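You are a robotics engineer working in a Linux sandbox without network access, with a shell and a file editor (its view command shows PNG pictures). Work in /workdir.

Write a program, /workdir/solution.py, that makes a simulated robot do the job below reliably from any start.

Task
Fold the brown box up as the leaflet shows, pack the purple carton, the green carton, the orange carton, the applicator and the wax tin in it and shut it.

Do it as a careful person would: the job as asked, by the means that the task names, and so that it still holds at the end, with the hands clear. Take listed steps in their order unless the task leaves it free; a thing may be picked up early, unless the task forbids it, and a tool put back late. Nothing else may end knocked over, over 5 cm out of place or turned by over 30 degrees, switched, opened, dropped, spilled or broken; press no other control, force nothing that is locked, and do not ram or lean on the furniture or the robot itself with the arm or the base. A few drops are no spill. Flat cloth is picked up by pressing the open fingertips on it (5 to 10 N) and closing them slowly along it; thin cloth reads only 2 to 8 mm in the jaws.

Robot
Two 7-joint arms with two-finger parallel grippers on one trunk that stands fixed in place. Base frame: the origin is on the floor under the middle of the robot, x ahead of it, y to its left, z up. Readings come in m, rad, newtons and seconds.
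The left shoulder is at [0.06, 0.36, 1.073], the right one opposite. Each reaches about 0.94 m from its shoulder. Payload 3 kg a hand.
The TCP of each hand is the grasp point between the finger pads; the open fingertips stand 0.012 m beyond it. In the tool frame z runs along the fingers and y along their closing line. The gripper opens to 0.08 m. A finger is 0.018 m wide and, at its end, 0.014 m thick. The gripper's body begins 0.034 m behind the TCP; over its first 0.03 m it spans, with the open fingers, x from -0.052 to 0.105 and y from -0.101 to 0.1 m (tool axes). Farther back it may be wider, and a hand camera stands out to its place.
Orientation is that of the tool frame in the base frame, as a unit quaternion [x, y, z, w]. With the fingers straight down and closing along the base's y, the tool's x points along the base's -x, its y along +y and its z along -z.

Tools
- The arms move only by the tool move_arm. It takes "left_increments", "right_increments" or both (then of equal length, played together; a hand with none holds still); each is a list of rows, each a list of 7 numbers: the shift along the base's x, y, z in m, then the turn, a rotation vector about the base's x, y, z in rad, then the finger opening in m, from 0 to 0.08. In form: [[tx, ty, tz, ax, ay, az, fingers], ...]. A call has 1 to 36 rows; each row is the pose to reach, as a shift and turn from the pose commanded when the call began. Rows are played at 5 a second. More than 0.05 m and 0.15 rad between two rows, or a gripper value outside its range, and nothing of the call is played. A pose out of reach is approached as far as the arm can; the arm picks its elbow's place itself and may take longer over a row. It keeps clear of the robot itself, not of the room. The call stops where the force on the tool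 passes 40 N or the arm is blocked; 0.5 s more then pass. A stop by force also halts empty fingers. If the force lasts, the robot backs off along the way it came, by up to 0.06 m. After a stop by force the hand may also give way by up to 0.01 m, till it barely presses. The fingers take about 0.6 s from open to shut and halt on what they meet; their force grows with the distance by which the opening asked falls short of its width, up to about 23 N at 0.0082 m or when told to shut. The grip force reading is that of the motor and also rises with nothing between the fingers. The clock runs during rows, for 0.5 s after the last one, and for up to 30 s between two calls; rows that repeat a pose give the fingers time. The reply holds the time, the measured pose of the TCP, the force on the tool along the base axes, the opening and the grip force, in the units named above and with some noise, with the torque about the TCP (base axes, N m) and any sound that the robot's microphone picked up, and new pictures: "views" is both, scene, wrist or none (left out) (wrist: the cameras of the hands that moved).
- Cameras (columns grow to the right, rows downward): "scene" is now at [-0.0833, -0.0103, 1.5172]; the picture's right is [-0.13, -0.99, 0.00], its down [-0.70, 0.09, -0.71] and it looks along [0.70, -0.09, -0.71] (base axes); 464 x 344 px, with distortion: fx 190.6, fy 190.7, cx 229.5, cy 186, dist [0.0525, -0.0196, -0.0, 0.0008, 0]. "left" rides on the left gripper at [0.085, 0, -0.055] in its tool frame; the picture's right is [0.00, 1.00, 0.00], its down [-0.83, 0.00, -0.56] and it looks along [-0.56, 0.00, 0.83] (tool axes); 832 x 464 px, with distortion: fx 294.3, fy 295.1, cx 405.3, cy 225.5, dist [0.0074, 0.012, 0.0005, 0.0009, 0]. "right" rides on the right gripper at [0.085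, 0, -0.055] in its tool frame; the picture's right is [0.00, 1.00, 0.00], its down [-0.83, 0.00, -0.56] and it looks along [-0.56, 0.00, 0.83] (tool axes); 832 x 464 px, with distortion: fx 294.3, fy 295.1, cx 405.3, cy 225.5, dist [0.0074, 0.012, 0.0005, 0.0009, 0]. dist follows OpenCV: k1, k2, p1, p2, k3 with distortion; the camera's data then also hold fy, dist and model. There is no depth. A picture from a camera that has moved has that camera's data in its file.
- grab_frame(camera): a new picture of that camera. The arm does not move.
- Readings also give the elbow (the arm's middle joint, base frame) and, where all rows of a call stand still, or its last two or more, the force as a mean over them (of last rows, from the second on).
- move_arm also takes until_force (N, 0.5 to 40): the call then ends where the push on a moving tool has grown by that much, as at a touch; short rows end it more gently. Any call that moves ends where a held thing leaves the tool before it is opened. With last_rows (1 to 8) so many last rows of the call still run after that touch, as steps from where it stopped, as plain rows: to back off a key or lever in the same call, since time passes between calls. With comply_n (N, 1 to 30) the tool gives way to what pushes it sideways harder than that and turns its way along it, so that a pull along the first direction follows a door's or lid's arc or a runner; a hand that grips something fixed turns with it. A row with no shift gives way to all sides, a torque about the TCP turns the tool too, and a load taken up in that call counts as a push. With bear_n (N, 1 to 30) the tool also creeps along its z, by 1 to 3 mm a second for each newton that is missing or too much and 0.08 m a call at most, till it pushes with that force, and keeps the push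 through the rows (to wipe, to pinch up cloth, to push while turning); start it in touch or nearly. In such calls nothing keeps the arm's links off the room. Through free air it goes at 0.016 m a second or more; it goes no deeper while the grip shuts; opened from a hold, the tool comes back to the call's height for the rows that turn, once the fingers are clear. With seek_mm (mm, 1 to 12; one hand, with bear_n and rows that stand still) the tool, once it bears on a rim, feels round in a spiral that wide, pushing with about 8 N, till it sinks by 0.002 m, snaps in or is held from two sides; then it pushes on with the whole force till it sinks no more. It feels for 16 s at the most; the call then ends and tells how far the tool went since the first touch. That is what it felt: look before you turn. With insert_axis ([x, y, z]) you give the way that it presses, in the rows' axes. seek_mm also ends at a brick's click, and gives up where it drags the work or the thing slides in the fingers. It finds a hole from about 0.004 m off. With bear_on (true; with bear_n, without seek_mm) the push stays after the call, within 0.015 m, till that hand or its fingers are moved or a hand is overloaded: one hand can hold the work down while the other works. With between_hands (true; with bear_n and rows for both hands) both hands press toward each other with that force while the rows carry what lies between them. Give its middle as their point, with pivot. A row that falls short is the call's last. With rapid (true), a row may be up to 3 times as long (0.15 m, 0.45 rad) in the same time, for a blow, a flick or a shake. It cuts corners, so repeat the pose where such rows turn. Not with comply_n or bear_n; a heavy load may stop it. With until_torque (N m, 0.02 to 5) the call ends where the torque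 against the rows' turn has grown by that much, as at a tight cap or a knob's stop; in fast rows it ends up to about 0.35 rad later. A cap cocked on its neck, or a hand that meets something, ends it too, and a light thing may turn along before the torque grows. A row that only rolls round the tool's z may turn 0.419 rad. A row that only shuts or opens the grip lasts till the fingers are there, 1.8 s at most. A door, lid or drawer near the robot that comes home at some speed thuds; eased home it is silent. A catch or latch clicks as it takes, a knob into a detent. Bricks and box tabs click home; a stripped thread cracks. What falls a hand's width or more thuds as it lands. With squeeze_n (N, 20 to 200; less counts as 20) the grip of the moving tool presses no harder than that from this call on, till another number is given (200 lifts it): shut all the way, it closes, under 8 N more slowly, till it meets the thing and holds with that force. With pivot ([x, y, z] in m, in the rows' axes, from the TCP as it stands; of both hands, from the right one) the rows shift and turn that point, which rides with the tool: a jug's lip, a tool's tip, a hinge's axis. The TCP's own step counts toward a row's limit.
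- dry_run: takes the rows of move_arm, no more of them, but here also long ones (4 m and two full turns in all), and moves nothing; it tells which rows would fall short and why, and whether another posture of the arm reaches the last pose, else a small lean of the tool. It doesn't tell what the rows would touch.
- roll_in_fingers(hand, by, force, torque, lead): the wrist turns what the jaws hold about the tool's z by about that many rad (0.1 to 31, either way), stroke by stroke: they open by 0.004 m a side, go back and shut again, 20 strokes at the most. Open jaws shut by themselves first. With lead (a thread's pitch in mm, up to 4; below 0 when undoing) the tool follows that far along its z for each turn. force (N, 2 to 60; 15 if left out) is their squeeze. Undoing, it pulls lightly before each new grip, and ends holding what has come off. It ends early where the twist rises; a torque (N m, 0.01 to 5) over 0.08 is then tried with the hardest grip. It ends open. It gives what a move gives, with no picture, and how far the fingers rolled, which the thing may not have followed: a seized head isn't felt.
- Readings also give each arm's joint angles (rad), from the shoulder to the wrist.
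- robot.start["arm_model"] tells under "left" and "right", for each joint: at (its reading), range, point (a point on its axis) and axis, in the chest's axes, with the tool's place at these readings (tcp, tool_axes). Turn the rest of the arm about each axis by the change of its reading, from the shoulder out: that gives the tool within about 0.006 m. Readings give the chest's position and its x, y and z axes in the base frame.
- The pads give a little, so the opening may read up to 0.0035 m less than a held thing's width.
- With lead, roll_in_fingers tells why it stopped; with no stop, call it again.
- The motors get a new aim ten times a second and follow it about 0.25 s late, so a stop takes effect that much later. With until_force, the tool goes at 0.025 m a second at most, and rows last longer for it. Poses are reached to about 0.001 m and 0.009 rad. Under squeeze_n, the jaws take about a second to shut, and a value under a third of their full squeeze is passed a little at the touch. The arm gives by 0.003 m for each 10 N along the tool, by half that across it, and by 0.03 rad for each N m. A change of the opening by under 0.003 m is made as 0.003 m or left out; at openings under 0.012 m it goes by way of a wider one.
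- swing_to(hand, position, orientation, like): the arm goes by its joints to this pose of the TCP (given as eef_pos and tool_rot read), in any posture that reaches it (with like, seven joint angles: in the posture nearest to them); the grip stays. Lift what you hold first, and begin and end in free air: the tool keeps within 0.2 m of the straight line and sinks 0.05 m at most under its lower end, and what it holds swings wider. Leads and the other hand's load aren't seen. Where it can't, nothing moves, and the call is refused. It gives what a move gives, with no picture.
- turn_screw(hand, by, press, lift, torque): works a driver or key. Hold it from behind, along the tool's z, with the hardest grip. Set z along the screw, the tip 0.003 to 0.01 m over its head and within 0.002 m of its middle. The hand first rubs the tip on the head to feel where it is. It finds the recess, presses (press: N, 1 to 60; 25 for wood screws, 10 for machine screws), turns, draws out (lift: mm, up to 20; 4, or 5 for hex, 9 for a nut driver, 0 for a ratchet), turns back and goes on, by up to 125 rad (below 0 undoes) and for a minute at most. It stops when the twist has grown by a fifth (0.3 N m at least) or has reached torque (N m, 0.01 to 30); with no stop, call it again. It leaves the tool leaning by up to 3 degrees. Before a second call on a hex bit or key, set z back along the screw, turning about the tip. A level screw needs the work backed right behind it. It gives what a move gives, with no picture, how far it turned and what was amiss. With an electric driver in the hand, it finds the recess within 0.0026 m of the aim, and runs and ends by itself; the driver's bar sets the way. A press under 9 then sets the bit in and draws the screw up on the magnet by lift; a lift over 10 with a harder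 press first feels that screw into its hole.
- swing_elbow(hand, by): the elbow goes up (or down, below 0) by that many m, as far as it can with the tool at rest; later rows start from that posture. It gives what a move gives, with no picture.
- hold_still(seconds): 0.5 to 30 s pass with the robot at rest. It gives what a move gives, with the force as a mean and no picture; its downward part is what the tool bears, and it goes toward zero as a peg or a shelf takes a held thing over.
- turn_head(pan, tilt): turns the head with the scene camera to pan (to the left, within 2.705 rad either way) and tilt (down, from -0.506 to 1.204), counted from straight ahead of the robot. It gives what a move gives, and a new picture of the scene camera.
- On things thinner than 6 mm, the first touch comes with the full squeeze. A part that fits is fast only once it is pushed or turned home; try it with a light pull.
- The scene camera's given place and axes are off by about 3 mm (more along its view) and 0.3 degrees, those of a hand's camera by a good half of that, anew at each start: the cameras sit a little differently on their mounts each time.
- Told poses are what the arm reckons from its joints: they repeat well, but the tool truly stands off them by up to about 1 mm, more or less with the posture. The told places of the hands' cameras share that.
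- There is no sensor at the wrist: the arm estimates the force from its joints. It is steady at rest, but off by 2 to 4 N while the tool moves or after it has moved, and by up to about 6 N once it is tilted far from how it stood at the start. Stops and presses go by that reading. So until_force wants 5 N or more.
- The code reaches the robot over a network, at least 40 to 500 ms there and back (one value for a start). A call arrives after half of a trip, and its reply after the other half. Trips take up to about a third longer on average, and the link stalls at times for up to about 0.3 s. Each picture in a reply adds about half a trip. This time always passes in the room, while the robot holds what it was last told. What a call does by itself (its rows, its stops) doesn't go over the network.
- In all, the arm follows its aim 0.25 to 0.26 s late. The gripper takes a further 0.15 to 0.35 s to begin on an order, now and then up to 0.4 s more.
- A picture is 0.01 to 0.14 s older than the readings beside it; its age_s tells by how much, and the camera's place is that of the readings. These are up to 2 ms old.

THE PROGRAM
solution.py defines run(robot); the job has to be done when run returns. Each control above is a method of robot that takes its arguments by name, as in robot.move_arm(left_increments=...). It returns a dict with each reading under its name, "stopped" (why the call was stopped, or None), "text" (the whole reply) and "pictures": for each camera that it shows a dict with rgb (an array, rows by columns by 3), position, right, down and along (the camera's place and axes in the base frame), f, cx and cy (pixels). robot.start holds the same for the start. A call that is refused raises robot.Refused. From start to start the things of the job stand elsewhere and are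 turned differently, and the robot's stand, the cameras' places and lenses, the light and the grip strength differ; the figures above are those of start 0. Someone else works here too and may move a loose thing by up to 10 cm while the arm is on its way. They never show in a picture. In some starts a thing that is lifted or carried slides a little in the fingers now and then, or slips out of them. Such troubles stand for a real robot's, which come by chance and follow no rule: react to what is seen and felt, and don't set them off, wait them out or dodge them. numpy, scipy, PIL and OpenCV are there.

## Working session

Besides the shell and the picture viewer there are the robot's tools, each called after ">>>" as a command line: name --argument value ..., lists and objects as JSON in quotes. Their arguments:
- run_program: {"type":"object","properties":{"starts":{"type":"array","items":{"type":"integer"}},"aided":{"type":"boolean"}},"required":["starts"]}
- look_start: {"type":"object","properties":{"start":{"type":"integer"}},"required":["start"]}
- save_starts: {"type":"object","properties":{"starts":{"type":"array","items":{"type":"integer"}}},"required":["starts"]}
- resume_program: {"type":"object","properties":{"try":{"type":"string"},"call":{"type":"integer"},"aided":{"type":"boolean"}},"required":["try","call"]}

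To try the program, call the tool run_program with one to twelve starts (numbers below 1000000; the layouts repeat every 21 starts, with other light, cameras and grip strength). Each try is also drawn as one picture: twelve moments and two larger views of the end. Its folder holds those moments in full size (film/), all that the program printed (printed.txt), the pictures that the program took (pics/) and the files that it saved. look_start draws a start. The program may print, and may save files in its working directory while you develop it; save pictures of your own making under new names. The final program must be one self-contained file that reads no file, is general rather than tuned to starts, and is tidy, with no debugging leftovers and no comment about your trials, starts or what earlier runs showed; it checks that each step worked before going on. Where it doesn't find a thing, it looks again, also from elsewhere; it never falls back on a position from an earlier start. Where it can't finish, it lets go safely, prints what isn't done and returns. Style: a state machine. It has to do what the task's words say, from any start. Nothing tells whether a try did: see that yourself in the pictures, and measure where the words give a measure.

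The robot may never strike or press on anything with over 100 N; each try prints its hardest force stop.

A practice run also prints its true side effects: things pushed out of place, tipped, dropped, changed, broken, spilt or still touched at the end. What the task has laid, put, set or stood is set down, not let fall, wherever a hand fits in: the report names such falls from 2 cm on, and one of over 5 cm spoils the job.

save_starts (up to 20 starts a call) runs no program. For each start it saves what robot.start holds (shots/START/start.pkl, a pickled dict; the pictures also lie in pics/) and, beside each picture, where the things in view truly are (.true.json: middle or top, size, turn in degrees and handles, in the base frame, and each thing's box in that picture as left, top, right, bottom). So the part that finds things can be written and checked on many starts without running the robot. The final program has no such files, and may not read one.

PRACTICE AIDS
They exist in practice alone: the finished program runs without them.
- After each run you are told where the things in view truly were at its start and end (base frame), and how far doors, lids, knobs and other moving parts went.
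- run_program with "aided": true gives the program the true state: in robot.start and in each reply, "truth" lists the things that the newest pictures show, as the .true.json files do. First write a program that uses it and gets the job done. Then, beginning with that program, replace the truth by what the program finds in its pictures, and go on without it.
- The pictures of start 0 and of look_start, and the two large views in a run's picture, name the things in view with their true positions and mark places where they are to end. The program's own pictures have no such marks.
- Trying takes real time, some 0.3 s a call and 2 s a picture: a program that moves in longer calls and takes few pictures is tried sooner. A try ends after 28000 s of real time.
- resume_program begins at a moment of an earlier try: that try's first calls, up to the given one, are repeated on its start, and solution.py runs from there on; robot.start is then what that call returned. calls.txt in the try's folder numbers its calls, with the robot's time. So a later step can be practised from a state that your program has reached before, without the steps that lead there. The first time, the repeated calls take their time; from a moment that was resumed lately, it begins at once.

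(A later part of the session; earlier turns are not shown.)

```bash
cd /workdir && cat src/a_geometry.py src/b_arms.py
```

```text
"""Folds a mailer box from its flat blank, packs five goods in it and shuts it.

The job is a state machine (class Job). Each state makes one move (class Hands), looks at the
outcome through the wrist cameras (class Eyes) and picks the next state from what it sees.

Places in the room are in metres. Places on the box are in millimetres, in its own axes: X points
to the side wall nearest the robot, Y to the lid, Z up. Angles are in degrees unless noted.
"""
import collections
import contextlib
import enum
import functools
import math
import re

import cv2
import numpy as np
from scipy.spatial.transform import Rotation as Rot

LEFT, RIGHT = 'left', 'right'
OTHER = {LEFT: RIGHT, RIGHT: LEFT}
UP = np.array([0.0, 0.0, 1.0])
TABLE = 0.74        # height of the table top
TIP = 0.012         # from the TCP to the fingertips
CARD = 3.0          # thickness of the card, mm
FLAT = 3.8          # a panel folded less than this lies on the table
REACH = 0.712       # longest usable stretch of an arm
SHOULDER = {LEFT: np.array([0.06, 0.36, 1.073]), RIGHT: np.array([0.06, -0.36, 1.073])}
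WRIST_MIDDLE = {LEFT: -1.45, RIGHT: 1.3}    # middle of each hand's range of turn, rad


class Setback(Exception):
    """A move or a look went wrong; the state may be tried again."""


# ---------------------------------------------------------------------------- geometry

def sind(angle):
    return math.sin(math.radians(angle))


def cosd(angle):
    return math.cos(math.radians(angle))


def tand(angle):
    return math.tan(math.radians(angle))


def atand(y, x):
    return math.degrees(math.atan2(y, x))


def wrap(angle, period=2 * math.pi):
    return (angle + period / 2) % period - period / 2


def unit(v):
    return np.asarray(v, float) / np.linalg.norm(v)


def turn_about(axis, angle):
    return Rot.from_rotvec(np.asarray(axis, float) * math.radians(angle))


def tool_turn(fingers, camera):
    """Orientation with the fingers along one direction and the hand's camera towards another."""
    z = unit(fingers)
    y = unit(np.cross(z, camera))
    return Rot.from_matrix(np.column_stack([np.cross(y, z), y, z]))


def stretch(hand, tip, turn):
    """How far the arm must stretch to put its fingertips at this pose."""
    z = turn.apply(UP)
    span = tip - 0.219 * z - SHOULDER[hand]
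    along = span @ z
    return math.hypot(along, np.linalg.norm(span - along * z) - 0.088)


def hand_yaw(hand, turn):
    """The hand's turn about the vertical, unwrapped to the range of its wrist, rad."""
    back, z = turn.apply([-1, 0, 0]), turn.apply(UP)
    axis = np.cross(z, -UP)
    if np.linalg.norm(axis) > 1e-6:
        back = Rot.from_rotvec(unit(axis) * math.atan2(np.linalg.norm(axis), -z[2])).apply(back)
    return WRIST_MIDDLE[hand] + wrap(math.atan2(back[1], back[0]) - WRIST_MIDDLE[hand])


def leaned(pose, axis, angle, pivot=0.0):
    """The pose tilted about an axis through the point that lies pivot above the fingertips."""
    tilt = turn_about(axis, angle)
    return (pose[0] + UP * pivot - tilt.apply(UP * pivot), tilt * pose[1], *pose[2:])


def lean_needed(hand, poses, axis, pivot=0.0):
    """The least tilt that brings all these poses within reach."""
    for angle in range(40):
        if all(stretch(hand, *leaned(p, axis, angle, pivot)[:2]) <= REACH for p in poses):
            break
    return angle


# ---------------------------------------------------------------------------- the box

Panel = collections.namedtuple('Panel', 'parent hinge outward outline')


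def mirrored(half):
    return half + [(-x, y) for x, y in reversed(half)]


def blank_panels():
    """The panels as they lie in the flat blank. Each outline begins and ends at the hinge."""
    panels = {
        'base': Panel(None, (0, 0), (0, 0), mirrored([(101.5, -91.5), (101.5, 91.5)])),
        'front': Panel('base', (0, -91.5), (0, -1), mirrored([(103, -91.5), (103, -144.5)])),
        'ridge': Panel('front', (0, -144.5), (0, -1), mirrored([(98.6, -144.5), (98.6, -151.5)])),
        'inner': Panel('ridge', (0, -151.5), (0, -1), mirrored(
            [(98.6, -151.5), (96, -202.7), (74, -202.7), (73, -205.7), (42, -205.7), (41, -202.7)])),
        'back': Panel('base', (0, 91.5), (0, 1), mirrored([(101.5, 91.5), (101.5, 144.5)])),
        'lid': Panel('back', (0, 144.5), (0, 1), mirrored([(97, 144.5), (97, 317)])),
        'flap': Panel('lid', (0, 317), (0, 1), mirrored([(93, 317), (81, 362)])),
    }
    side = [(101.5, -88.5), (154.5, -88.5), (154.5, 88.5), (101.5, 88.5)]
    ear = [(104.5, 88.5), (104.5, 148.5), (142.5, 148.5), (152.5, 128.5), (152.5, 88.5)]
    wing = [(97, 151.5), (108, 154), (120, 163), (133, 181.5), (142, 200), (142, 294.5), (97, 310.5)]
    for name, sx in (('near', 1), ('far', -1)):
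        panels[f'{name} side'] = Panel('base', (sx * 101.5, 0), (sx, 0), [(sx * x, y) for x, y in side])
        panels[f'{name} wing'] = Panel('lid', (sx * 97, 255), (sx, 0), [(sx * x, y) for x, y in wing])
        for end, sy in (('front', -1), ('back', 1)):
            panels[f'{name} {end} ear'] = Panel(
                f'{name} side', (sx * 128, sy * 88.5), (0, sy), [(sx * x, sy * y) for x, y in ear])
    return panels


PANELS = blank_panels()
HINGED = list(PANELS)[1:]
SIDES = ['near side', 'far side']
FRONT_EARS = ['far front ear', 'near front ear']
BACK_EARS = ['near back ear', 'far back ear']
WINGS = ['near wing', 'far wing']


class Box:
    """Where the box stands and how far each panel is folded. The yaw is in rad."""

    def __init__(self, x, y, yaw, folds=None):
        self.origin = np.array([x, y, TABLE])
        self.yaw = yaw
        self.turn = Rot.from_euler('z', yaw)
        self.folds = dict(folds or dict.fromkeys(HINGED, 0.0))

    def point(self, x, y, z):
        return self.origin + self.turn.apply([x, y, z]) / 1000

    def way(self, x, y, z):
        return self.turn.apply([x, y, z])

    def local(self, point):
        return self.turn.inv().apply(np.asarray(point) - self.origin) * 1000

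    def holds(self, point):
        """Whether the point lies over the box's floor."""
        x, y, _ = self.local(point)
        return abs(x) < 100 and abs(y) < 88

    def lid_point(self, back, lid, x, along, below=0.0):
        """A point of the lid, given the folds of the back wall and of the lid."""
        slope = back + lid
        return self.point(x, 91.5 + 53 * cosd(back) + along * cosd(slope) - below * sind(slope),
                          1.5 + 53 * sind(back) + along * sind(slope) + below * cosd(slope))

    def top(self):
        """The height of the box's highest point."""
        frames = panel_frames(self.folds)
        return TABLE + max((np.array(PANELS[name].outline) @ turn[0, 2, :2] + shift[0, 2]).max()
                           for name, (turn, shift) in frames.items()) / 1000


def panel_frames(folds):
    """The turns and shifts that take each panel from the flat blank to the folded box.

    A fold may be an array of angles; all turns and shifts are stacks.
    """
    frames = {'base': (np.eye(3)[None], np.zeros((1, 3)))}
    for name in HINGED:
        panel = PANELS[name]
        pivot = np.array([*panel.hinge, CARD / 2])
        fold = Rot.from_rotvec(np.outer(np.radians(folds[name]), np.cross([*panel.outward, 0], UP))).as_matrix()
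        turn, shift = frames[panel.parent]
        frames[name] = (turn @ fold, shift + (turn @ (pivot - fold @ pivot)[..., None])[..., 0])
    return frames


class Crease:
    """The upright plane across a crease that lies on the table: mm outward from it and mm up."""

    WIDTH = {'near side': 53, 'far side': 53, 'near wing': 45, 'far wing': 45, 'flap': 45,
             'ridge': 58.5, 'front': 53}

    def __init__(self, box, name, x=0.0, most=90, table_edge=0.0):
        panel = PANELS[name]
        self.origin = box.point(panel.hinge[0] + x, panel.hinge[1], 0)
        self.outward = box.way(*panel.outward, 0)
        self.along = box.way(abs(panel.outward[1]), abs(panel.outward[0]), 0)
        self.width = self.WIDTH[name]
        self.fold = box.folds[name] + (box.folds['inner'] if name == 'ridge' else 0)
        self.most = most    # the fold that a stroke should reach
        self.overhangs = self.point(self.width, 0)[0] < table_edge - 0.02

    def point(self, out, up):
        return self.origin + (self.outward * out + UP * up) / 1000

    def local(self, point):
        return np.array([(point - self.origin) @ self.outward, point[2] - TABLE]) * 1000

    def turn(self, roll):
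        """A hand that closes across the crease, its outer finger raised by the roll."""
        return tool_turn(sind(roll) * self.outward - cosd(roll) * UP, self.along)

    def stance(self, inset, roll, gap, height=CARD):
        """The pose whose inner finger stands so far inside the crease."""
        half = gap / 2 + 9
        return self.point(half * cosd(roll) - inset, height + half * sind(roll)), self.turn(roll)

    def edge_in_hand(self, inset, fold, roll):
        """The panel's edge as seen from the inner fingertip: across the jaws and up the fingers."""
        out = inset + self.width * cosd(fold) + 1.5 * sind(fold)
        up = self.width * sind(fold) - 1.5 * cosd(fold) - 1.5
        return out * cosd(roll) + up * sind(roll), up * cosd(roll) - out * sind(roll)

    def gap_at(self, inset, fold, roll):
        """The opening at which the outer finger touches the panel."""
        if fold < 90 + roll:
            return self.edge_in_hand(inset, fold, roll)[0] - 9
        return (inset * sind(fold) + 1.5 + 1.5 * cosd(fold)) / sind(fold - roll) - 9

    def inset_for(self, roll):
        """The inset at which the outer finger of the open hand touches the panel's edge."""
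        return (89 / cosd(roll) - self.width * cosd(self.fold) - 1.5 * sind(self.fold)
                - (self.width * sind(self.fold) - CARD) * tand(roll))


# ---------------------------------------------------------------------------- the arms

class Arms:
    """Moves the fingertips along waypoints (tip, turn[, opening in mm]) and keeps the readings."""

    TRAVEL_HEIGHT = 0.87
    ELBOW_OUT = [-2.0, 0.7, 1.9, 2.4, -0.75, 1.1, -1.3]     # the posture of a parked arm, rad

    def __init__(self, robot):
        self.robot = robot
        self.reply = robot.start
        self.clicks = 0
        self.opening = {h: min(80.0, self.gap(h)) for h in (LEFT, RIGHT)}
        self.aim = {h: self.pose(h) for h in (LEFT, RIGHT)}

    def pose(self, hand):
        turn = Rot.from_quat(self.reply[hand + '_tool_rot'])
        return np.array(self.reply[hand + '_eef_pos']) + turn.apply(UP * TIP), turn

    def tip(self, hand):
        return self.pose(hand)[0]

    def force(self, hand):
        return np.array(self.reply[hand + '_force'])

    def gap(self, hand):
        return 1000 * self.reply[hand + '_opening']

    def grip(self, hand):
        return self.reply[hand + '_gripper_force']

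    def sync(self, hand):
        self.aim[hand] = self.pose(hand)

    @staticmethod
    def increments(start, poses):
        """The rows of move_arm that lead from start through the poses."""
        tcp = start[0] - start[1].apply(UP * TIP)
        return [[*(tip - turn.apply(UP * TIP) - tcp), *(turn * start[1].inv()).as_rotvec(), gap / 1000]
                for tip, turn, gap in poses]

    def call(self, rows, **options):
        """One move_arm. Tells whether it ran to its end."""
        rows = {h + '_increments': np.array(r, float).tolist() for h, r in rows.items()}
        try:
            self.reply = self.robot.move_arm(**rows, views='none', **options)
        except self.robot.Refused as refusal:
            raise Setback(f'a move was refused: {refusal}') from refusal
        self.clicks += self.reply['text'].count('click')
        return not self.reply['stopped']

    def interpolate(self, hand, waypoints, step):
        """Poses close enough for rows, turning the way round that the wrist allows."""
        (tip0, turn0), gap = self.aim[hand], self.opening[hand]
        poses = []
        for tip, turn, *opening in waypoints:
            gap = opening[0] if opening else gap
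            yaw0, yaw = hand_yaw(hand, turn0), hand_yaw(hand, turn)
            lean0, lean = turn0 * Rot.from_euler('z', yaw0), turn * Rot.from_euler('z', yaw)
            tilt = (lean * lean0.inv()).as_rotvec()
            rows = max(np.linalg.norm(tip - tip0) / step, (np.linalg.norm(tilt) + abs(yaw - yaw0)) / 0.13)
            for s in np.linspace(0, 1, max(1, math.ceil(rows - 1e-6)) + 1)[1:]:
                between = Rot.from_rotvec(tilt * s) * lean0 * Rot.from_euler('z', -yaw0 - (yaw - yaw0) * s)
                poses.append((tip0 + (tip - tip0) * s, between, gap))
            tip0, turn0 = tip, turn
        return poses

    def follow(self, waypoints, step=0.04, laden=False, **options):
        """Plays the waypoints of one or both hands. Tells whether the hands got there.

        Card that slips off a finger stops a call too; only a laden hand stays stopped then.
        """
        paths = {h: self.interpolate(h, w, step) for h, w in waypoints.items()}
        count = max(len(path) for path in paths.values())
        for path in paths.values():
            path += [path[-1]] * (count - len(path))
        first = 0
        while first < count:
            end = first + 1
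            while end < min(count, first + 36) and all(
                    (path[end][1] * self.aim[h][1].inv()).magnitude() < 2.8 for h, path in paths.items()):
                end += 1
            done = self.call({h: self.increments(self.aim[h], path[first:end]) for h, path in paths.items()},
                             **options)
            if not done and not laden and 'held thing' in self.reply['stopped']:
                first = min(end - 1, first + int(re.search(r'row (\d+)', self.reply['stopped'])[1]) - 1)
                for hand in paths:
                    self.sync(hand)
                continue
            for hand, path in paths.items():
                self.aim[hand], self.opening[hand] = path[end - 1][:2], path[end - 1][2]
            if not (done and all(self.arrived(hand) for hand in paths)):
                for hand in paths:
                    self.sync(hand)
                return False
            first = end
        return True

    def arrived(self, hand):
        (tip, turn), (aim, aim_turn) = self.pose(hand), self.aim[hand]
        give = 0.006 + 0.0007 * np.linalg.norm(self.force(hand))
        return np.linalg.norm(tip - aim) < give and (turn * aim_turn.inv()).magnitude() < 0.08

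    def move(self, hand, *waypoints, **options):
        return self.follow({hand: waypoints}, **options)

    def must(self, hand, *waypoints, **options):
        if not self.move(hand, *waypoints, **options):
            raise Setback(f"the {hand} hand did not arrive ({self.reply['stopped'] or 'out of reach'})")
        return True

    def shift(self, hand, by, *opening, **options):
        tip, turn = self.aim[hand]
        return self.move(hand, (tip + by, turn, *opening), **options)

    def set_jaws(self, hand, opening):
        return self.shift(hand, np.zeros(3), opening)

    def rows(self, hand, rows, **options):
        """Plays rows that count from the pose last commanded, as moves in contact need."""
        done = self.call({hand: rows}, **options)
        self.sync(hand)
        self.opening[hand] = 1000 * rows[-1][6]
        return done

    def nudge(self, hand, shifts, **options):
        return self.rows(hand, [[*by, 0, 0, 0, self.opening[hand] / 1000] for by in shifts], **options)

    def route(self, hand, tip, turn, opening, height=TRAVEL_HEIGHT):
        """Waypoints up, across and down."""
        self.sync(hand)
        here, here_turn = self.aim[hand]
        rise = [(np.array([*here[:2], height]), here_turn)] if here[2] < height - 0.005 else []
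        return rise + [(np.array([*tip[:2], max(height, tip[2])]), turn, opening), (tip, turn)]

    def travel(self, hand, tip, turn, opening, height=TRAVEL_HEIGHT):
        self.must(hand, *self.route(hand, tip, turn, opening, height))

    def park(self, hand):
        """Takes the hand up and out to its own side, clear of the other arm and of the view."""
        aside = np.array([0, 1.0 if hand == LEFT else -1.0, 0])
        place, upright = np.array([0.48, 0.40 if hand == LEFT else -0.60, 1.0]), tool_turn(-UP, aside)
        for last in (False, True):
            self.sync(hand)
            tip, turn = self.aim[hand]
            if np.linalg.norm(tip - place) < 0.01:
                break
            risen = np.array([*tip[:2], max(tip[2], 0.86)])
            away = risen + 0.3 * (place - risen)
            if not (self.must if last else self.move)(hand, (risen, turn), (away, turn), (place, upright, 80)):
                self.shift(OTHER[hand], 0.05 * (UP - aside))
        if self.cramped(hand):
            with contextlib.suppress(self.robot.Refused):
                self.reply = self.robot.swing_to(hand=hand, position=(place + UP * TIP).tolist(),
                                                 orientation=upright.as_quat().tolist(), like=self.ELBOW_OUT)
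            self.sync(hand)

    def cramped(self, hand):
        """Whether the shoulder stands so that the arm could not reach across."""
        return self.reply[hand + '_joint angles'][1] < 0.1

    def wait(self, seconds):
        self.reply = self.robot.hold_still(seconds=seconds)

    def picture(self, camera):
        return self.robot.grab_frame(camera=camera)['pictures'][camera]
```

```bash
cd /workdir && cat src/d_hands.py
```

```text
# ---------------------------------------------------------------------------- folding moves

def widest_roll(gap):
    """The roll at which the palm of a hand standing on its inner finger nears the table."""
    overhang = 94 - gap / 2
    return math.degrees(math.acos(4 / math.hypot(46, overhang))) - atand(overhang, 46)


def plan_bend(crease, most):
    """The inset and the (roll, gap, opening asked) rows that bend a panel by rolling and closing."""
    fold, overhang = crease.fold, crease.overhangs
    for roll in np.arange(-20 if overhang else -1 if fold < 9 else 0.5, 26):
        inset = crease.inset_for(roll)
        hooked = crease.edge_in_hand(inset, fold, roll)[1]
        if hooked < 23:
            break
    asked = 76.9 if overhang or fold >= 22 else 74 if fold < 9 else 75.4
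    gap, rows = 80, [(roll, 79, asked)] * 3
    while roll + 2.5 < widest_roll(gap) - 1 and fold < most:
        roll += 2.5
        while crease.edge_in_hand(inset, fold, roll)[1] < hooked and fold < 90 + roll:
            fold += 0.25
        gap = crease.gap_at(inset, fold, roll)
        asked = gap - 3 if gap <= asked - 0.05 else asked
        rows.append((roll, gap - 1, asked))
    if hooked > 18:
        while fold < min(most, 104 + roll) and gap > 17:
            gap -= 3.05
            roll = min(roll, widest_roll(gap - 2))
            while crease.gap_at(inset, fold, roll) > gap and fold < most:
                fold += 0.25
            rows.append((roll, gap - 1, gap - 3))
        rows += plan_tip_push(inset, fold, most, roll, gap, rows[-1][2], 5)
    return inset, rows[0][0], rows


def plan_overfold(crease, most):
    """The same for a standing panel that is to be pushed over and down."""
    for first_roll in range(24, 0, -1):
        inset = crease.inset_for(first_roll)
        if crease.edge_in_hand(inset, crease.fold, first_roll)[1] > 20:
            break
    fold, roll, gap, rows = crease.fold, first_roll, 80, []
    while fold < 90 + roll:
        gap -= 3.05
        roll = min(roll + 2, widest_roll(gap - 2) - 1)
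        while crease.gap_at(inset, fold, roll) > gap and fold < most:
            fold += 0.25
        rows.append((roll, gap - 1, gap - 2))
    return inset, first_roll, rows + plan_tip_push(inset, fold, most, roll, gap, gap - 2, 4)


def plan_tip_push(inset, fold, most, roll, gap, asked, step):
    """Rows in which the outer fingertip follows one spot of the panel over the crease."""
    radius, rows = (gap + 9) * sind(roll) / sind(fold), []
    while fold < most:
        fold = min(most, fold + step)
        out = inset + radius * cosd(fold) + 1.5 * sind(fold)
        up = radius * sind(fold) - 1.5 * cosd(fold) - 1.5
        gap = math.hypot(out, up) - 9
        asked = gap - 2 if gap <= asked - 1.05 else asked
        rows.append((atand(up, out), gap, asked))
    return rows


Hold = collections.namedtuple('Hold', 'hand spot camera opening lean')
FRONT_HOLD = Hold(LEFT, (65, -155), (1, 0), 66, 0)
HOLDS = {'near side': Hold(RIGHT, (-40, 20), (-1, 0), 80, 0), 'far side': FRONT_HOLD,
         'near back ear': FRONT_HOLD, 'far back ear': FRONT_HOLD,
         'far front ear': Hold(LEFT, (68, -188), (0, -1), 30, 14),
         'near front ear': Hold(RIGHT, (0, 170), (0, 1), 80, 0)}


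class Hands:
    """The moves that fold the box. Each starts and ends with the fingers clear of the card."""

    SINK = 0.45     # mm that an arm's aim must sink for each newton of push
    SWAY = 0.1      # mm that a pressing fingertip strays forward for each newton
    DENT = 0.45     # mm that the card gives under a touch
    DWELL = 5       # s for which a fold is held; it then keeps 0.6 of its angle

    def __init__(self, arms):
        self.arms = arms
        self.holder = LEFT
        self.clicked = False    # whether the front wall's tabs were heard to click into their slots

    # ---- one finger holds the sheet down, the other folds the panel beyond the crease

    def roll_of(self, crease):
        return math.degrees(math.asin(self.arms.pose(RIGHT)[1].apply(UP) @ crease.outward))

    def height_of(self, crease, across):
        """The height of the point that lies across mm outward of the right fingertips' middle."""
        return crease.local(self.arms.tip(RIGHT))[1] + across * sind(self.roll_of(crease))

    def press_down(self, crease, roll, gap, height, force, extra_roll):
        """Sinks the inner finger onto the sheet until it pushes with about that force."""
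        shares = np.minimum(1, np.arange(1, 9) / 7)
        extra_roll += 0.07 * force - 0.5 * crease.outward[0]
        bottom = CARD - self.SINK * force
        poses = [(*crease.stance(s, roll + s * extra_roll, gap, height + s * (bottom - height)), gap) for s in shares]
        rows = np.array(self.arms.increments(crease.stance(0, roll, gap, height), poses))
        rows[:, 0] -= self.SWAY * force * shares / 1000
        return self.arms.rows(RIGHT, rows)

    def pry(self, crease):
        """Cracks a crease: the outer finger pinches the panel's edge and rolls it up."""
        arms, inset, force, flat = self.arms, 9, 25, crease.fold < FLAT
        roll = -math.degrees(3.9 / (crease.width + inset)) if flat else -1
        gap = crease.gap_at(inset, crease.fold, roll)
        table = self.feel_table(crease, inset + 16, roll, gap) if flat else -0.4
        arms.travel(RIGHT, *crease.stance(inset - 5, roll, gap, 16), gap, height=TABLE + (0.014 if flat else 0.13))
        arms.must(RIGHT, crease.stance(inset - 5, roll, gap, table + 5.6), step=0.006)
        arms.move(RIGHT, crease.stance(inset + 2, roll, gap, table + 5.2), step=0.002)
        if self.press_down(crease, roll, gap, CARD + 1.2, force, 0.6) and (not flat or self.level(crease, gap, table, force)):
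            asked = gap
            for squeeze in (6.3, 3.1):
                asked -= squeeze
                if not arms.rows(RIGHT, [[*(-0.0005 * crease.outward), 0, 0, 0, asked / 1000]] * 3) or arms.grip(RIGHT) > 6:
                    break
            gap = arms.gap(RIGHT)
            rolls = np.linspace(0, min(widest_roll(gap) + 3.5, 42 - 0.8 * crease.fold), 15)
            poses = [(*crease.stance(r * inset / 520, r, gap - min(3, r / 10) * inset / 26), asked) for r in rolls]
            if not arms.reply['stopped'] and self.play(poses) and arms.gap(RIGHT) > asked:
                arms.wait(self.DWELL)
        self.step_off(crease)

    def feel_table(self, crease, inset, roll, gap):
        """The height at which the right arm finds the table, by a touch on the flat panel, mm."""
        self.arms.travel(RIGHT, *crease.stance(inset, roll, gap, 14), gap)
        self.arms.move(RIGHT, crease.stance(inset, roll, gap, 2), step=0.001, until_force=5)
        return self.height_of(crease, gap / 2 + 9) - CARD + self.DENT

    def play(self, poses):
        """Plays the poses as steps from the first, which stands for the right hand's present aim."""
        return all(self.arms.rows(RIGHT, self.arms.increments(poses[first], poses[first + 1:first + 37]))
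                   for first in range(0, len(poses) - 1, 36))

    def level(self, crease, gap, table, force):
        """Trims roll and push until the outer finger just grazes the table."""
        for _ in range(3):
            roll, lack = self.roll_of(crease), force - self.arms.force(RIGHT)[2]
            high = self.height_of(crease, gap / 2) - table - 0.1
            if abs(high) < 0.2 and abs(lack) < 4:
                break
            poses = [(*crease.stance(0, roll - s * math.degrees(high / (gap + 9)), gap, CARD - 0.4 * lack * s), gap)
                     for s in (0.33, 0.67, 1)]
            if not self.arms.rows(RIGHT, self.arms.increments(crease.stance(0, roll, gap), poses)):
                return False
        return True

    def bend(self, crease):
        """Bends a panel whose edge is off the table."""
        self.stroke(crease, *plan_bend(crease, min(crease.most, 140)), force=20)
        self.step_off(crease)

    def turn_up(self, crease):
        """Takes a half-raised panel by its faces and turns it on."""
        arms, fold = self.arms, crease.fold
        edge = np.array([crease.width * cosd(fold) + 1.5 * sind(fold), 1.5 + crease.width * sind(fold) - 1.5 * cosd(fold)])

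        def grip_at(angle, radius):
            return crease.point(radius * cosd(angle), 1.5 + radius * sind(angle)), crease.turn(angle - 90)

        for roll in range(-22, 0):
            depth = min(20, (edge[1] + 13.5 * sind(roll) - 1.5) / cosd(roll))
            gap = max(22, 3 + (6 + depth * cosd(fold - roll)) / sind(fold - roll))
            middle = edge + np.array([[sind(roll), cosd(roll)], [-cosd(roll), sind(roll)]]) @ [depth, 3 - gap / 2]
            around = crease.point(*middle), crease.turn(roll)
            above = around[0] - around[1].apply(UP * 0.04), around[1]
            if max(stretch(RIGHT, *around), stretch(RIGHT, *above)) < REACH:
                break
        radius = crease.width - depth + 2
        most = min(crease.most, 88 + atand(radius + 47, 103))
        arms.travel(RIGHT, *above, gap, height=above[0][2] + 0.04)
        arms.must(RIGHT, around, step=0.006)
        arms.set_jaws(RIGHT, 0)
        arms.move(RIGHT, grip_at(90 + roll, radius), step=0.002)
        arms.move(RIGHT, *(grip_at(angle, radius) for angle in np.linspace(90 + roll, most, 16)))
        arms.wait(self.DWELL)
        self.note('turned')
        rest = max(90 + roll, 0.6 * most)
        arms.move(RIGHT, *(grip_at(angle, radius) for angle in np.linspace(most, rest, 8)))
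        arms.must(RIGHT, *[(*arms.aim[RIGHT], 40)] * 3, grip_at(rest, crease.width + 25))

    def overfold(self, crease):
        """Folds a standing panel nearly flat onto the sheet, so that it stays upright."""
        if self.stroke(crease, *plan_overfold(crease, crease.most), force=18):
            self.arms.wait(self.DWELL)
        self.step_off(crease)

    def stroke(self, crease, inset, roll, rows, force):
        """Stands the inner finger on the sheet and plays the rows. Tells whether they ran to their end."""
        arms = self.arms
        tip, turn = crease.stance(inset - 4, roll, 80, 4.8)
        arms.must(RIGHT, *arms.route(RIGHT, tip - turn.apply(UP * 0.035), turn, 80), (tip - turn.apply(UP * 0.006), turn))
        arms.move(RIGHT, (tip, turn), crease.stance(inset + 1.5, roll, 80, 4.8), step=0.002)
        going = self.press_down(crease, roll, 80, self.height_of(crease, -49), force, 0)
        for _ in range(2):
            lack = force - arms.force(RIGHT)[2]
            if going and abs(lack) >= 3:
                going = arms.nudge(RIGHT, [-UP * 0.0004 * lack * s for s in (0.33, 0.67, 1)])
        return going and self.play([crease.stance(0, roll, 80), *((*crease.stance(0, r, gap), asked) for r, gap, asked in rows)])

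    def step_off(self, crease):
        """Takes the weight off the inner finger, opens outward and withdraws."""
        arms = self.arms
        rise = min(0.011, 0.003 + 0.0004 * max(arms.force(RIGHT)[2], 0))
        free = arms.tip(RIGHT)[2] + 0.003
        for _ in range(3):
            if arms.nudge(RIGHT, [UP * rise / 2, UP * rise]) or arms.tip(RIGHT)[2] > free:
                break
        tip, turn = arms.pose(RIGHT)
        across, gap = turn.apply([0, 1, 0]), arms.gap(RIGHT)
        across *= np.sign(across @ crease.outward)
        path = [(tip + across * (g - gap) / 2000, turn, g) for g in np.linspace(gap, 80, 2 + int((80 - gap) / 10))[1:]]
        back = path[-1][0] - turn.apply(UP * 0.03)
        away = [(back, turn, 80), (back + UP * 0.05, crease.turn(0))]
        if not arms.move(RIGHT, *path, *away):
            arms.must(RIGHT, path[-1], *away)

    def carry(self, box, goal):
        """Slides the box to the goal by its near side wall."""
        arms, fold = self.arms, box.folds['near side']

        def grip_at(place, radius):
            crease = Crease(place, 'near side')
            return crease.point(radius * cosd(fold), 1.5 + radius * sind(fold)), crease.turn(fold - 90)

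        arms.travel(RIGHT, *grip_at(box, 75), 30)
        arms.must(RIGHT, grip_at(box, 33), step=0.015)
        arms.set_jaws(RIGHT, 0)
        arms.move(RIGHT, grip_at(goal, 33), step=0.012)
        arms.set_jaws(RIGHT, 30)
        arms.must(RIGHT, grip_at(goal, 80), step=0.02)

    # ---- one hand keeps the box still

    def press_sheet(self, box, hold):
        """Presses the flat sheet on the table with both fingertips, and keeps pressing."""
        arms, force, hand, camera = self.arms, 18, hold.hand, box.way(*hold.camera, 0)
        turn = tool_turn(-UP * cosd(hold.lean) - camera * sind(hold.lean), camera)
        arms.travel(hand, box.point(*hold.spot, 14), turn, hold.opening)
        arms.must(hand, (box.point(*hold.spot, 4.5 + 9 * sind(hold.lean)), turn), step=0.003)
        push = np.array([-self.SWAY * force, 0, -1.5 - 0.42 * force]) / 1000
        arms.nudge(hand, [push * s for s in np.linspace(0.125, 1, 8)])
        self.keep_pressing(hand, force)

    def press_back_ears(self, box):
        """The right palm bears on the back ears, which keeps the sides upright and the box still."""
        turn = tool_turn(-UP, box.way(0, 1, 0))
        self.arms.travel(RIGHT, box.point(0, 117, 18), turn, 30)
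        self.arms.move(RIGHT, (box.point(0, 117, 0), turn), step=0.002)
        self.keep_pressing(RIGHT, 16)

    def keep_pressing(self, hand, force):
        self.holder = hand
        if not self.arms.nudge(hand, [np.zeros(3)] * 4, bear_n=force, bear_on=True):
            raise Setback(f'the {hand} hand could not hold the box down')

    def stop_pressing(self, hand):
        self.arms.nudge(hand, [UP * z for z in (0.005, 0.012, 0.04, 0.08)])

    def grip_near_side(self, box, y, pitch):
        arms, turn = self.arms, tool_turn(box.way(0, sind(pitch), -cosd(pitch)), box.way(0, -1, 0))
        tip, self.holder = box.point(101.5, y, 8 + pitch), LEFT
        arms.travel(LEFT, tip - turn.apply(UP * 0.05), turn, 30)
        arms.must(LEFT, (tip, turn), step=0.02)
        arms.set_jaws(LEFT, 0)
        arms.shift(LEFT, -UP * 0.0015)

    def release_near_side(self):
        tip, turn = self.arms.aim[LEFT]
        self.arms.must(LEFT, *[(tip + UP * 0.0015, turn, 30)] * 3, (tip - turn.apply(UP * 0.05), turn), step=0.02)

    # ---- the sides

    def push_side(self, hand, box, side, most):
        """Closed fingers fold a side wall over, so far that it springs back to upright."""
        arms, crease, lean = self.arms, Crease(box, side), 24 if hand == LEFT else 0
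        turn = tool_turn(-sind(lean) * crease.outward - cosd(lean) * UP, crease.outward)

        def pushing(fold, clear=0.0):
            radius, down = (np.interp(fold + lean, [85, 95], ends) for ends in ([53, 44], [9, 0]))
            out = radius * cosd(fold) + 1.5 * sind(fold) + 9 * cosd(lean) - down * sind(lean)
            up = 1.5 + radius * sind(fold) - 1.5 * cosd(fold) - 9 * sind(lean) - down * cosd(lean)
            return crease.point(out + clear, max(up, 12)) + box.way(0, -0.062, 0), turn

        folds = np.linspace(crease.fold, most, 30)
        path, axis = [pushing(crease.fold, 12), *map(pushing, folds)], turn.apply([1, 0, 0])
        sway = np.clip(lean_needed(hand, path, axis), 17, 20) if hand == LEFT else 0
        beside, *path = (leaned(pose, axis, sway) for pose in path)
        arms.travel(hand, *beside, 0, height=0.85)
        arms.move(hand, *path)
        arms.wait(self.DWELL)
        reached = folds[np.argmin([np.linalg.norm(arms.tip(hand) - tip) for tip, _ in path])]
        back = [leaned(pushing(fold), axis, sway) for fold in np.linspace(reached, 0.6 * reached - 20, 7)[1:]]
        arms.must(hand, *back, (back[-1][0] + crease.outward * 0.008 + UP * 0.02, back[-1][1]))

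    # ---- the ears

    def sweep_ear(self, hand, box, ear, most):
        """The outer finger folds the ear in while the inner one keeps the side wall from tipping."""
        arms, (sx, sy) = self.arms, np.sign(PANELS[ear].hinge)
        side, camera = box.folds[PANELS[ear].parent], -1 if ear == 'far front ear' else 1

        def pose(x, y, swing):
            turn = tool_turn(-UP, box.way(camera * cosd(swing), -camera * sx * sy * sind(swing), 0))
            upright, axis = (box.point(sx * x, sy * y, 16), turn), box.way(0, 1, 0)
            return leaned(upright, axis, lean_needed(hand, [upright], axis, 0.028), 0.028)

        def backed(swing):
            return pose(85 + 8 * min(1, (42 - swing) / 25) + 47 * sind(swing), 38 + 47 * cosd(swing), swing)

        def pushing(fold, clear=0.0):
            off = 9 * abs(cosd(fold)) + 7 * abs(sind(fold)) + 1.5 + clear
            x = 101.5 + 20 * cosd(side + 6 * cosd(fold)) - 42 * sind(fold) + off * cosd(fold)
            return pose(x, 41.5 + 42 * cosd(fold) + off * sind(fold), 0)

        arms.travel(hand, *backed(42), 80, height=0.85)
        arms.must(hand, *map(backed, np.linspace(42, -8, 14)), *map(pushing, np.linspace(52, most, 13)))
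        arms.wait(self.DWELL)
        rest = 0.6 * most - 10
        tip, turn = pushing(rest, 4)
        arms.must(hand, *map(pushing, np.linspace(most - 15, rest, 4)), (tip, turn), (tip + UP * 0.09, turn))

    def tuck_ear(self, box, ear):
        """Closed fingers fold a back ear on, until it stays out of the back wall's way."""
        sx, turn = np.sign(PANELS[ear].hinge[0]), tool_turn(-UP, box.way(0, 1, 0))

        def pushing(fold, z=30):
            off = 14 * abs(cosd(fold)) + 9 * abs(sind(fold)) + 1.5
            x, y = 101.5 - 38 * sind(fold) + off * cosd(fold), 88.5 + 38 * cosd(fold) + off * sind(fold)
            return box.point(sx * x, y, z), turn

        start = box.folds[ear] - 18
        self.arms.travel(RIGHT, *pushing(start), 0, height=0.84)
        self.arms.must(RIGHT, *map(pushing, np.linspace(start, 146, 18)))
        self.arms.wait(self.DWELL)
        self.arms.must(RIGHT, *map(pushing, np.linspace(134, 76, 6)), pushing(76, 85))

    # ---- the front wall

    FRONT_X = 45    # where along the front wall the left hand works

    def pull_front(self, box):
        """Cracks the front wall's crease by pulling at the standing inner wall."""
        arms, crease = self.arms, Crease(box, 'front', self.FRONT_X)
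        slope = sum(box.folds[name] for name in ('front', 'ridge', 'inner'))

        def grip_at(fold, slope, along=39):
            return (crease.point(53 * cosd(fold) + along * cosd(slope), 1.5 + 53 * sind(fold) + along * sind(slope)),
                    crease.turn(slope - 90))

        pull = [grip_at(f, np.interp(f, [crease.fold, max(50, crease.fold + 10)], [slope, 100]))
                for f in np.linspace(crease.fold, 80, 20)]
        pull += [grip_at(f, 68 + 0.4 * f) for f in np.linspace(70, 42, 4)]
        path = [grip_at(crease.fold, slope, 85), *pull, grip_at(42, 84.8, 85)]
        lean = lean_needed(LEFT, path, box.way(0, 1, 0))
        above, *pull, away = (leaned(pose, box.way(0, 1, 0), lean) for pose in path)
        arms.travel(LEFT, *above, 40, height=0.88)
        arms.must(LEFT, pull[0], step=0.02)
        arms.set_jaws(LEFT, 0)
        arms.move(LEFT, *pull[1:])
        arms.must(LEFT, *[(*arms.aim[LEFT], 40)] * 3, away)

    def roll_front(self, box):
        """Stands the front wall up, rolls the inner wall over the ears and presses its tabs into their slots."""
        arms, crease, axis = self.arms, Crease(box, 'front', self.FRONT_X), box.way(0, 1, 0)
        slope = sum(box.folds[name] for name in ('front', 'ridge', 'inner'))

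        def inner_at(out, up, roll, gap):
            return crease.point(out + gap / 2 * cosd(roll), up + gap / 2 * sind(roll)), crease.turn(roll), gap

        def outer_at(up, roll, gap, asked):
            return crease.point(2 - gap / 2 * cosd(roll), up - gap / 2 * sind(roll)), crease.turn(roll), asked

        def pushing(fold, slope, roll, gap):
            back = 14 * np.clip((190 + roll - slope) / 20, 0, 1)
            return inner_at(53 * cosd(fold) + 34 * cosd(slope) + 1.5 * sind(slope) + back * cosd(roll),
                            1.5 + 53 * sind(fold) + 34 * sind(slope) - 1.5 * cosd(slope) + back * sind(roll), roll, gap)

        if slope - crease.fold > 85:
            over = [inner_at(15, 72, -40, 56), inner_at(-20, 69, -40, 52)]
        else:
            over = [pushing(crease.fold + (85 - crease.fold) * s, slope + (125 - slope) * s, -22 - 20 * s, 50)
                    for s in np.linspace(0, 1, 8)] + [pushing(86, 140, -42, 56), pushing(88, 155, -42, 52)]
        over += [inner_at(*p) for p in ((-34, 62, -40, 48), (-36, 54, -36, 46), (-35, 46, -28, 41), (-31, 36, -15, 34),
                                        (-25, 29, -5, 27), (-19, 25, 0, 21))]
        ends = [outer_at(18, 8, 24, 24), outer_at(18, 8, 15, 0), outer_at(18, 0, 10, 0)]
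        lean = lean_needed(LEFT, over + ends, axis, 0.04)
        *over, wide, pinched, upright = (leaned(p, axis, lean, 0.04) for p in over + ends)
        clicks = arms.clicks
        if crease.fold > 80:
            arms.park(RIGHT)
            arms.travel(LEFT, wide[0] - wide[1].apply(UP * 0.07), wide[1], 60)
            arms.must(LEFT, (*wide[:2], 60), step=0.008)
        else:
            self.press_back_ears(box)
            arms.travel(LEFT, over[0][0] + crease.outward * 0.012, *over[0][1:], height=0.89)
            arms.must(LEFT, *over, step=0.005)
            self.stop_pressing(RIGHT)
            arms.move(LEFT, wide, step=0.003)
        arms.move(LEFT, *[pinched] * 4, upright, step=0.003)
        for _ in range(5):
            if arms.clicks > clicks:
                break
            self.seat_tabs()
        tip, turn = arms.pose(LEFT)
        arms.move(LEFT, *[(tip, turn, 40)] * 3, (tip - turn.apply(UP * 0.08), turn), step=0.02)
        self.clicked = arms.clicks > clicks

    def seat_tabs(self):
        """The left fingers pinch the tabs over their slots, and ease off while the palm bears on the ridge."""
        arms = self.arms
        arms.rows(LEFT, [[0] * 7] * 4)
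        self.note('pinched')
        arms.rows(LEFT, [[0] * 7] * 8, bear_n=24)
        self.note('pressed')
        arms.rows(LEFT, [[0] * 6 + [0.013]] * 12, bear_n=26)
        self.note('eased')
        arms.nudge(LEFT, [UP * 0.005, UP * 0.011])

    def press_ridge(self, box):
        """Presses the tabs to the bottom of their slots. Gives the ridge's height, mm."""
        turn = tool_turn(-UP, box.way(1, 0, 0))
        self.arms.travel(RIGHT, box.point(0, -76, 66), turn, 0)
        self.arms.move(RIGHT, (box.point(0, -76, 45), turn), step=0.001)
        height = box.local(self.arms.tip(RIGHT))[2]
        self.arms.must(RIGHT, (box.point(0, -76, 90), turn), step=0.01)
        return height

    # ---- the back wall and the lid

    def lift_lid(self, box):
        """Cracks the back wall's crease by lifting the lid at its flap."""
        arms, flap = self.arms, box.folds['flap']

        def grip_at(fold, along=20):
            slope = fold + flap
            return (box.lid_point(fold, 0, -35, 172.5 + along * cosd(flap), along * sind(flap)),
                    tool_turn(box.way(0, -cosd(slope), -sind(slope)), box.way(-1, 0, 0)))

        arms.travel(RIGHT, *grip_at(box.folds['back'], 70), 30)
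        arms.must(RIGHT, grip_at(box.folds['back']), step=0.02)
        arms.set_jaws(RIGHT, 0)
        arms.move(RIGHT, *map(grip_at, np.linspace(box.folds['back'], 60, 20)[1:]))
        arms.move(RIGHT, *map(grip_at, np.linspace(52, 16, 6)))
        arms.must(RIGHT, *[(*arms.aim[RIGHT], 30)] * 3, grip_at(16, 70))

    @staticmethod
    def behind_lid(box, slope, x, gap):
        """Fingers that push the lid up from behind."""
        pitch = np.clip((75 - slope) * 0.35, 0, 18)
        turn = tool_turn(box.way(0, -sind(pitch), -cosd(pitch)), box.way(0, 1, 0))
        if slope < 90:
            return box.lid_point(slope, 0, x, 174, -1.5) + turn.apply([0.009, 0, 0.014]), turn, gap
        return box.lid_point(90, slope - 90, x, 160, -1.5) + turn.apply([0.009, 0, 0]), turn, gap

    def get_behind_lid(self, box, x, gap):
        slope = box.folds['back'] + box.folds['lid']
        tip, turn, _ = self.behind_lid(box, slope, x, gap)
        self.arms.travel(RIGHT, tip + box.way(0, 0.015, -0.004), turn, gap, height=max(0.95, tip[2] + 0.06))
        return slope

    def raise_back(self, box):
        """Pushes the back wall upright once; the lid then rests high enough to be shut later."""
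        slope = self.get_behind_lid(box, 0, 60)
        self.arms.move(RIGHT, *(self.behind_lid(box, s, 0, 60) for s in np.linspace(slope, 100, 26)))
        tip, turn, _ = self.behind_lid(box, 42, 0, 60)
        tip += box.way(0, 0.015, 0)
        self.arms.must(RIGHT, *(self.behind_lid(box, s, 0, 60) for s in np.linspace(100, 42, 10)),
                       (tip, turn), (tip + UP * 0.09, turn))

    @staticmethod
    def astride_lid(box, slope, x):
        """The right hand with one fingertip on the lid and the other's corner at x, by the far wing."""
        gap, gape, share = 66, 180 - slope, np.clip((slope - 92) / 28, 0, 1)
        dy = min(27.5 / max(sind(gape), 0.01), gap * cosd(20)) * share
        dx = math.sqrt(gap ** 2 - dy ** 2)
        along = np.interp(slope, [90, 120], [160, 150 - dy * cosd(gape)])
        flank = np.array([dy, -dx, 0]) / gap
        middle = np.array([-dx, -dy, 0]) / 2 - 9 * flank
        lean = turn_about(box.way(0, -1, 0), 8 * share)
        return (box.lid_point(90, slope - 90, x + dx, along, -1.5) + lean.apply(box.way(*middle)) / 1000,
                lean * tool_turn(-UP, box.way(*-flank)), gap)

    @staticmethod
    def beside_wing(box, slope, x):
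        """The slanted left fingers with their tips' edge at x, by the near wing."""
        turn = tool_turn(box.way(-sind(55), 0, -cosd(55)), UP)
        return box.lid_point(90, slope - 90, x, 145, 28) - turn.apply([0.009, 0, 0]), turn, 0

    def shut_lid(self, box):
        """Swings the lid over, squeezes both wings in between the sides and pushes on. Gives the slope reached."""
        arms = self.arms

        def both(steps):
            return arms.follow({RIGHT: [self.astride_lid(box, s, -x) for s, x in steps],
                                LEFT: [self.beside_wing(box, s, x) for s, x in steps]})

        self.grip_near_side(box, -55, 24)
        slope = self.get_behind_lid(box, -95, 66)
        arms.must(RIGHT, *(self.behind_lid(box, s, -95, 66) for s in np.linspace(slope, 89.9, 14)),
                  *(self.astride_lid(box, s, -130) for s in np.linspace(92, 128, 13)))
        self.release_near_side()
        tip, turn = arms.aim[LEFT]
        beside, slanted, _ = self.beside_wing(box, 128, 160)
        arms.must(LEFT, (tip + box.way(0.06, -0.02, 0.01), turn, 0), (beside + box.way(0.01, -0.02, -0.01), slanted),
                  (beside, slanted), self.beside_wing(box, 128, 130))
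        self.note('ready')
        squeeze = [(128, x) for x in np.linspace(130, 94, 10)] + [(s, 94) for s in np.linspace(130, 153, 12)]
        both(squeeze[:10]); self.note('squeezed')
        both(squeeze[10:])
        self.note('down')
        slopes = np.linspace(128, 180, 36)
        home = [self.astride_lid(box, s, -116) for s in slopes]

        def reached():
            return int(np.argmin([abs(tip[2] - arms.tip(RIGHT)[2]) for tip, *_ in home]))

        both([(slopes[reached()], x) for x in np.linspace(94, 116, 5)])
        self.note('let go')
        for first in range(reached() + 1, 36, 3):
            if not arms.move(RIGHT, *home[first:first + 3]) or arms.force(RIGHT)[2] > (9 if slopes[first] < 170 else 14):
                break
        self.note('home')
        slope = slopes[reached()]
        arms.shift(LEFT, box.way(0.07, 0, 0.01))
        arms.move(RIGHT, *home[:reached()][::-2] if slope < 160 else [(arms.aim[RIGHT][0] + UP * 0.03, arms.aim[RIGHT][1])],
                  step=0.005)
        arms.shift(RIGHT, UP * 0.1)
        return slope

    def press_lid(self, box):
        """Presses the lid home and holds it there until its creases have set. Gives its height, mm."""
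        arms, turn = self.arms, tool_turn(-UP, box.way(0, 1, 0))
        home = box.point(-25, -45, 52.5), turn
        arms.travel(RIGHT, box.point(-25, -45, 125), turn, 50, height=0.9)
        arms.move(RIGHT, home, step=0.002, until_force=12)
        if box.local(arms.tip(RIGHT))[2] > 75:
            self.keep_pressing(RIGHT, 12)
            self.tuck_flap(box)
            arms.sync(RIGHT)
            arms.move(RIGHT, home, step=0.002, until_force=12)
        arms.wait(self.DWELL)
        height = box.local(arms.tip(RIGHT))[2]
        arms.shift(RIGHT, UP * 0.06, step=0.006)
        return height

    def tuck_flap(self, box):
        """The left fingers push the flap, whose edge stands on the ridge, into the box."""
        turn = tool_turn(box.way(0, sind(45), -cosd(45)), UP)
        outside, inside = (box.point(25, y, 76) - turn.apply([0.009, 0, 0]) for y in (-108, -76))
        self.arms.travel(LEFT, outside, turn, 0, height=0.85)
        self.arms.move(LEFT, (inside, turn), step=0.002)
        self.note('tucked')
        self.arms.must(LEFT, (outside + UP * 0.03, turn), step=0.01)
        self.arms.park(LEFT)

    def retreat(self):
        """Lets go of whatever the hands touch and takes them up."""
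        arms = self.arms
        for hand in (OTHER[self.holder], self.holder):
            if arms.tip(hand)[2] < TABLE + 0.24:
                arms.nudge(hand, [UP * 0.002, UP * 0.004])
                tip, turn = arms.pose(hand)
                opening = min(80, arms.gap(hand) + 16)
                back = tip - turn.apply(UP * 0.04)
                arms.move(hand, *[(tip, turn, opening)] * 3, (back, turn), (back + UP * 0.06, turn), step=0.015)

    def note(self, tag):
        pass
```

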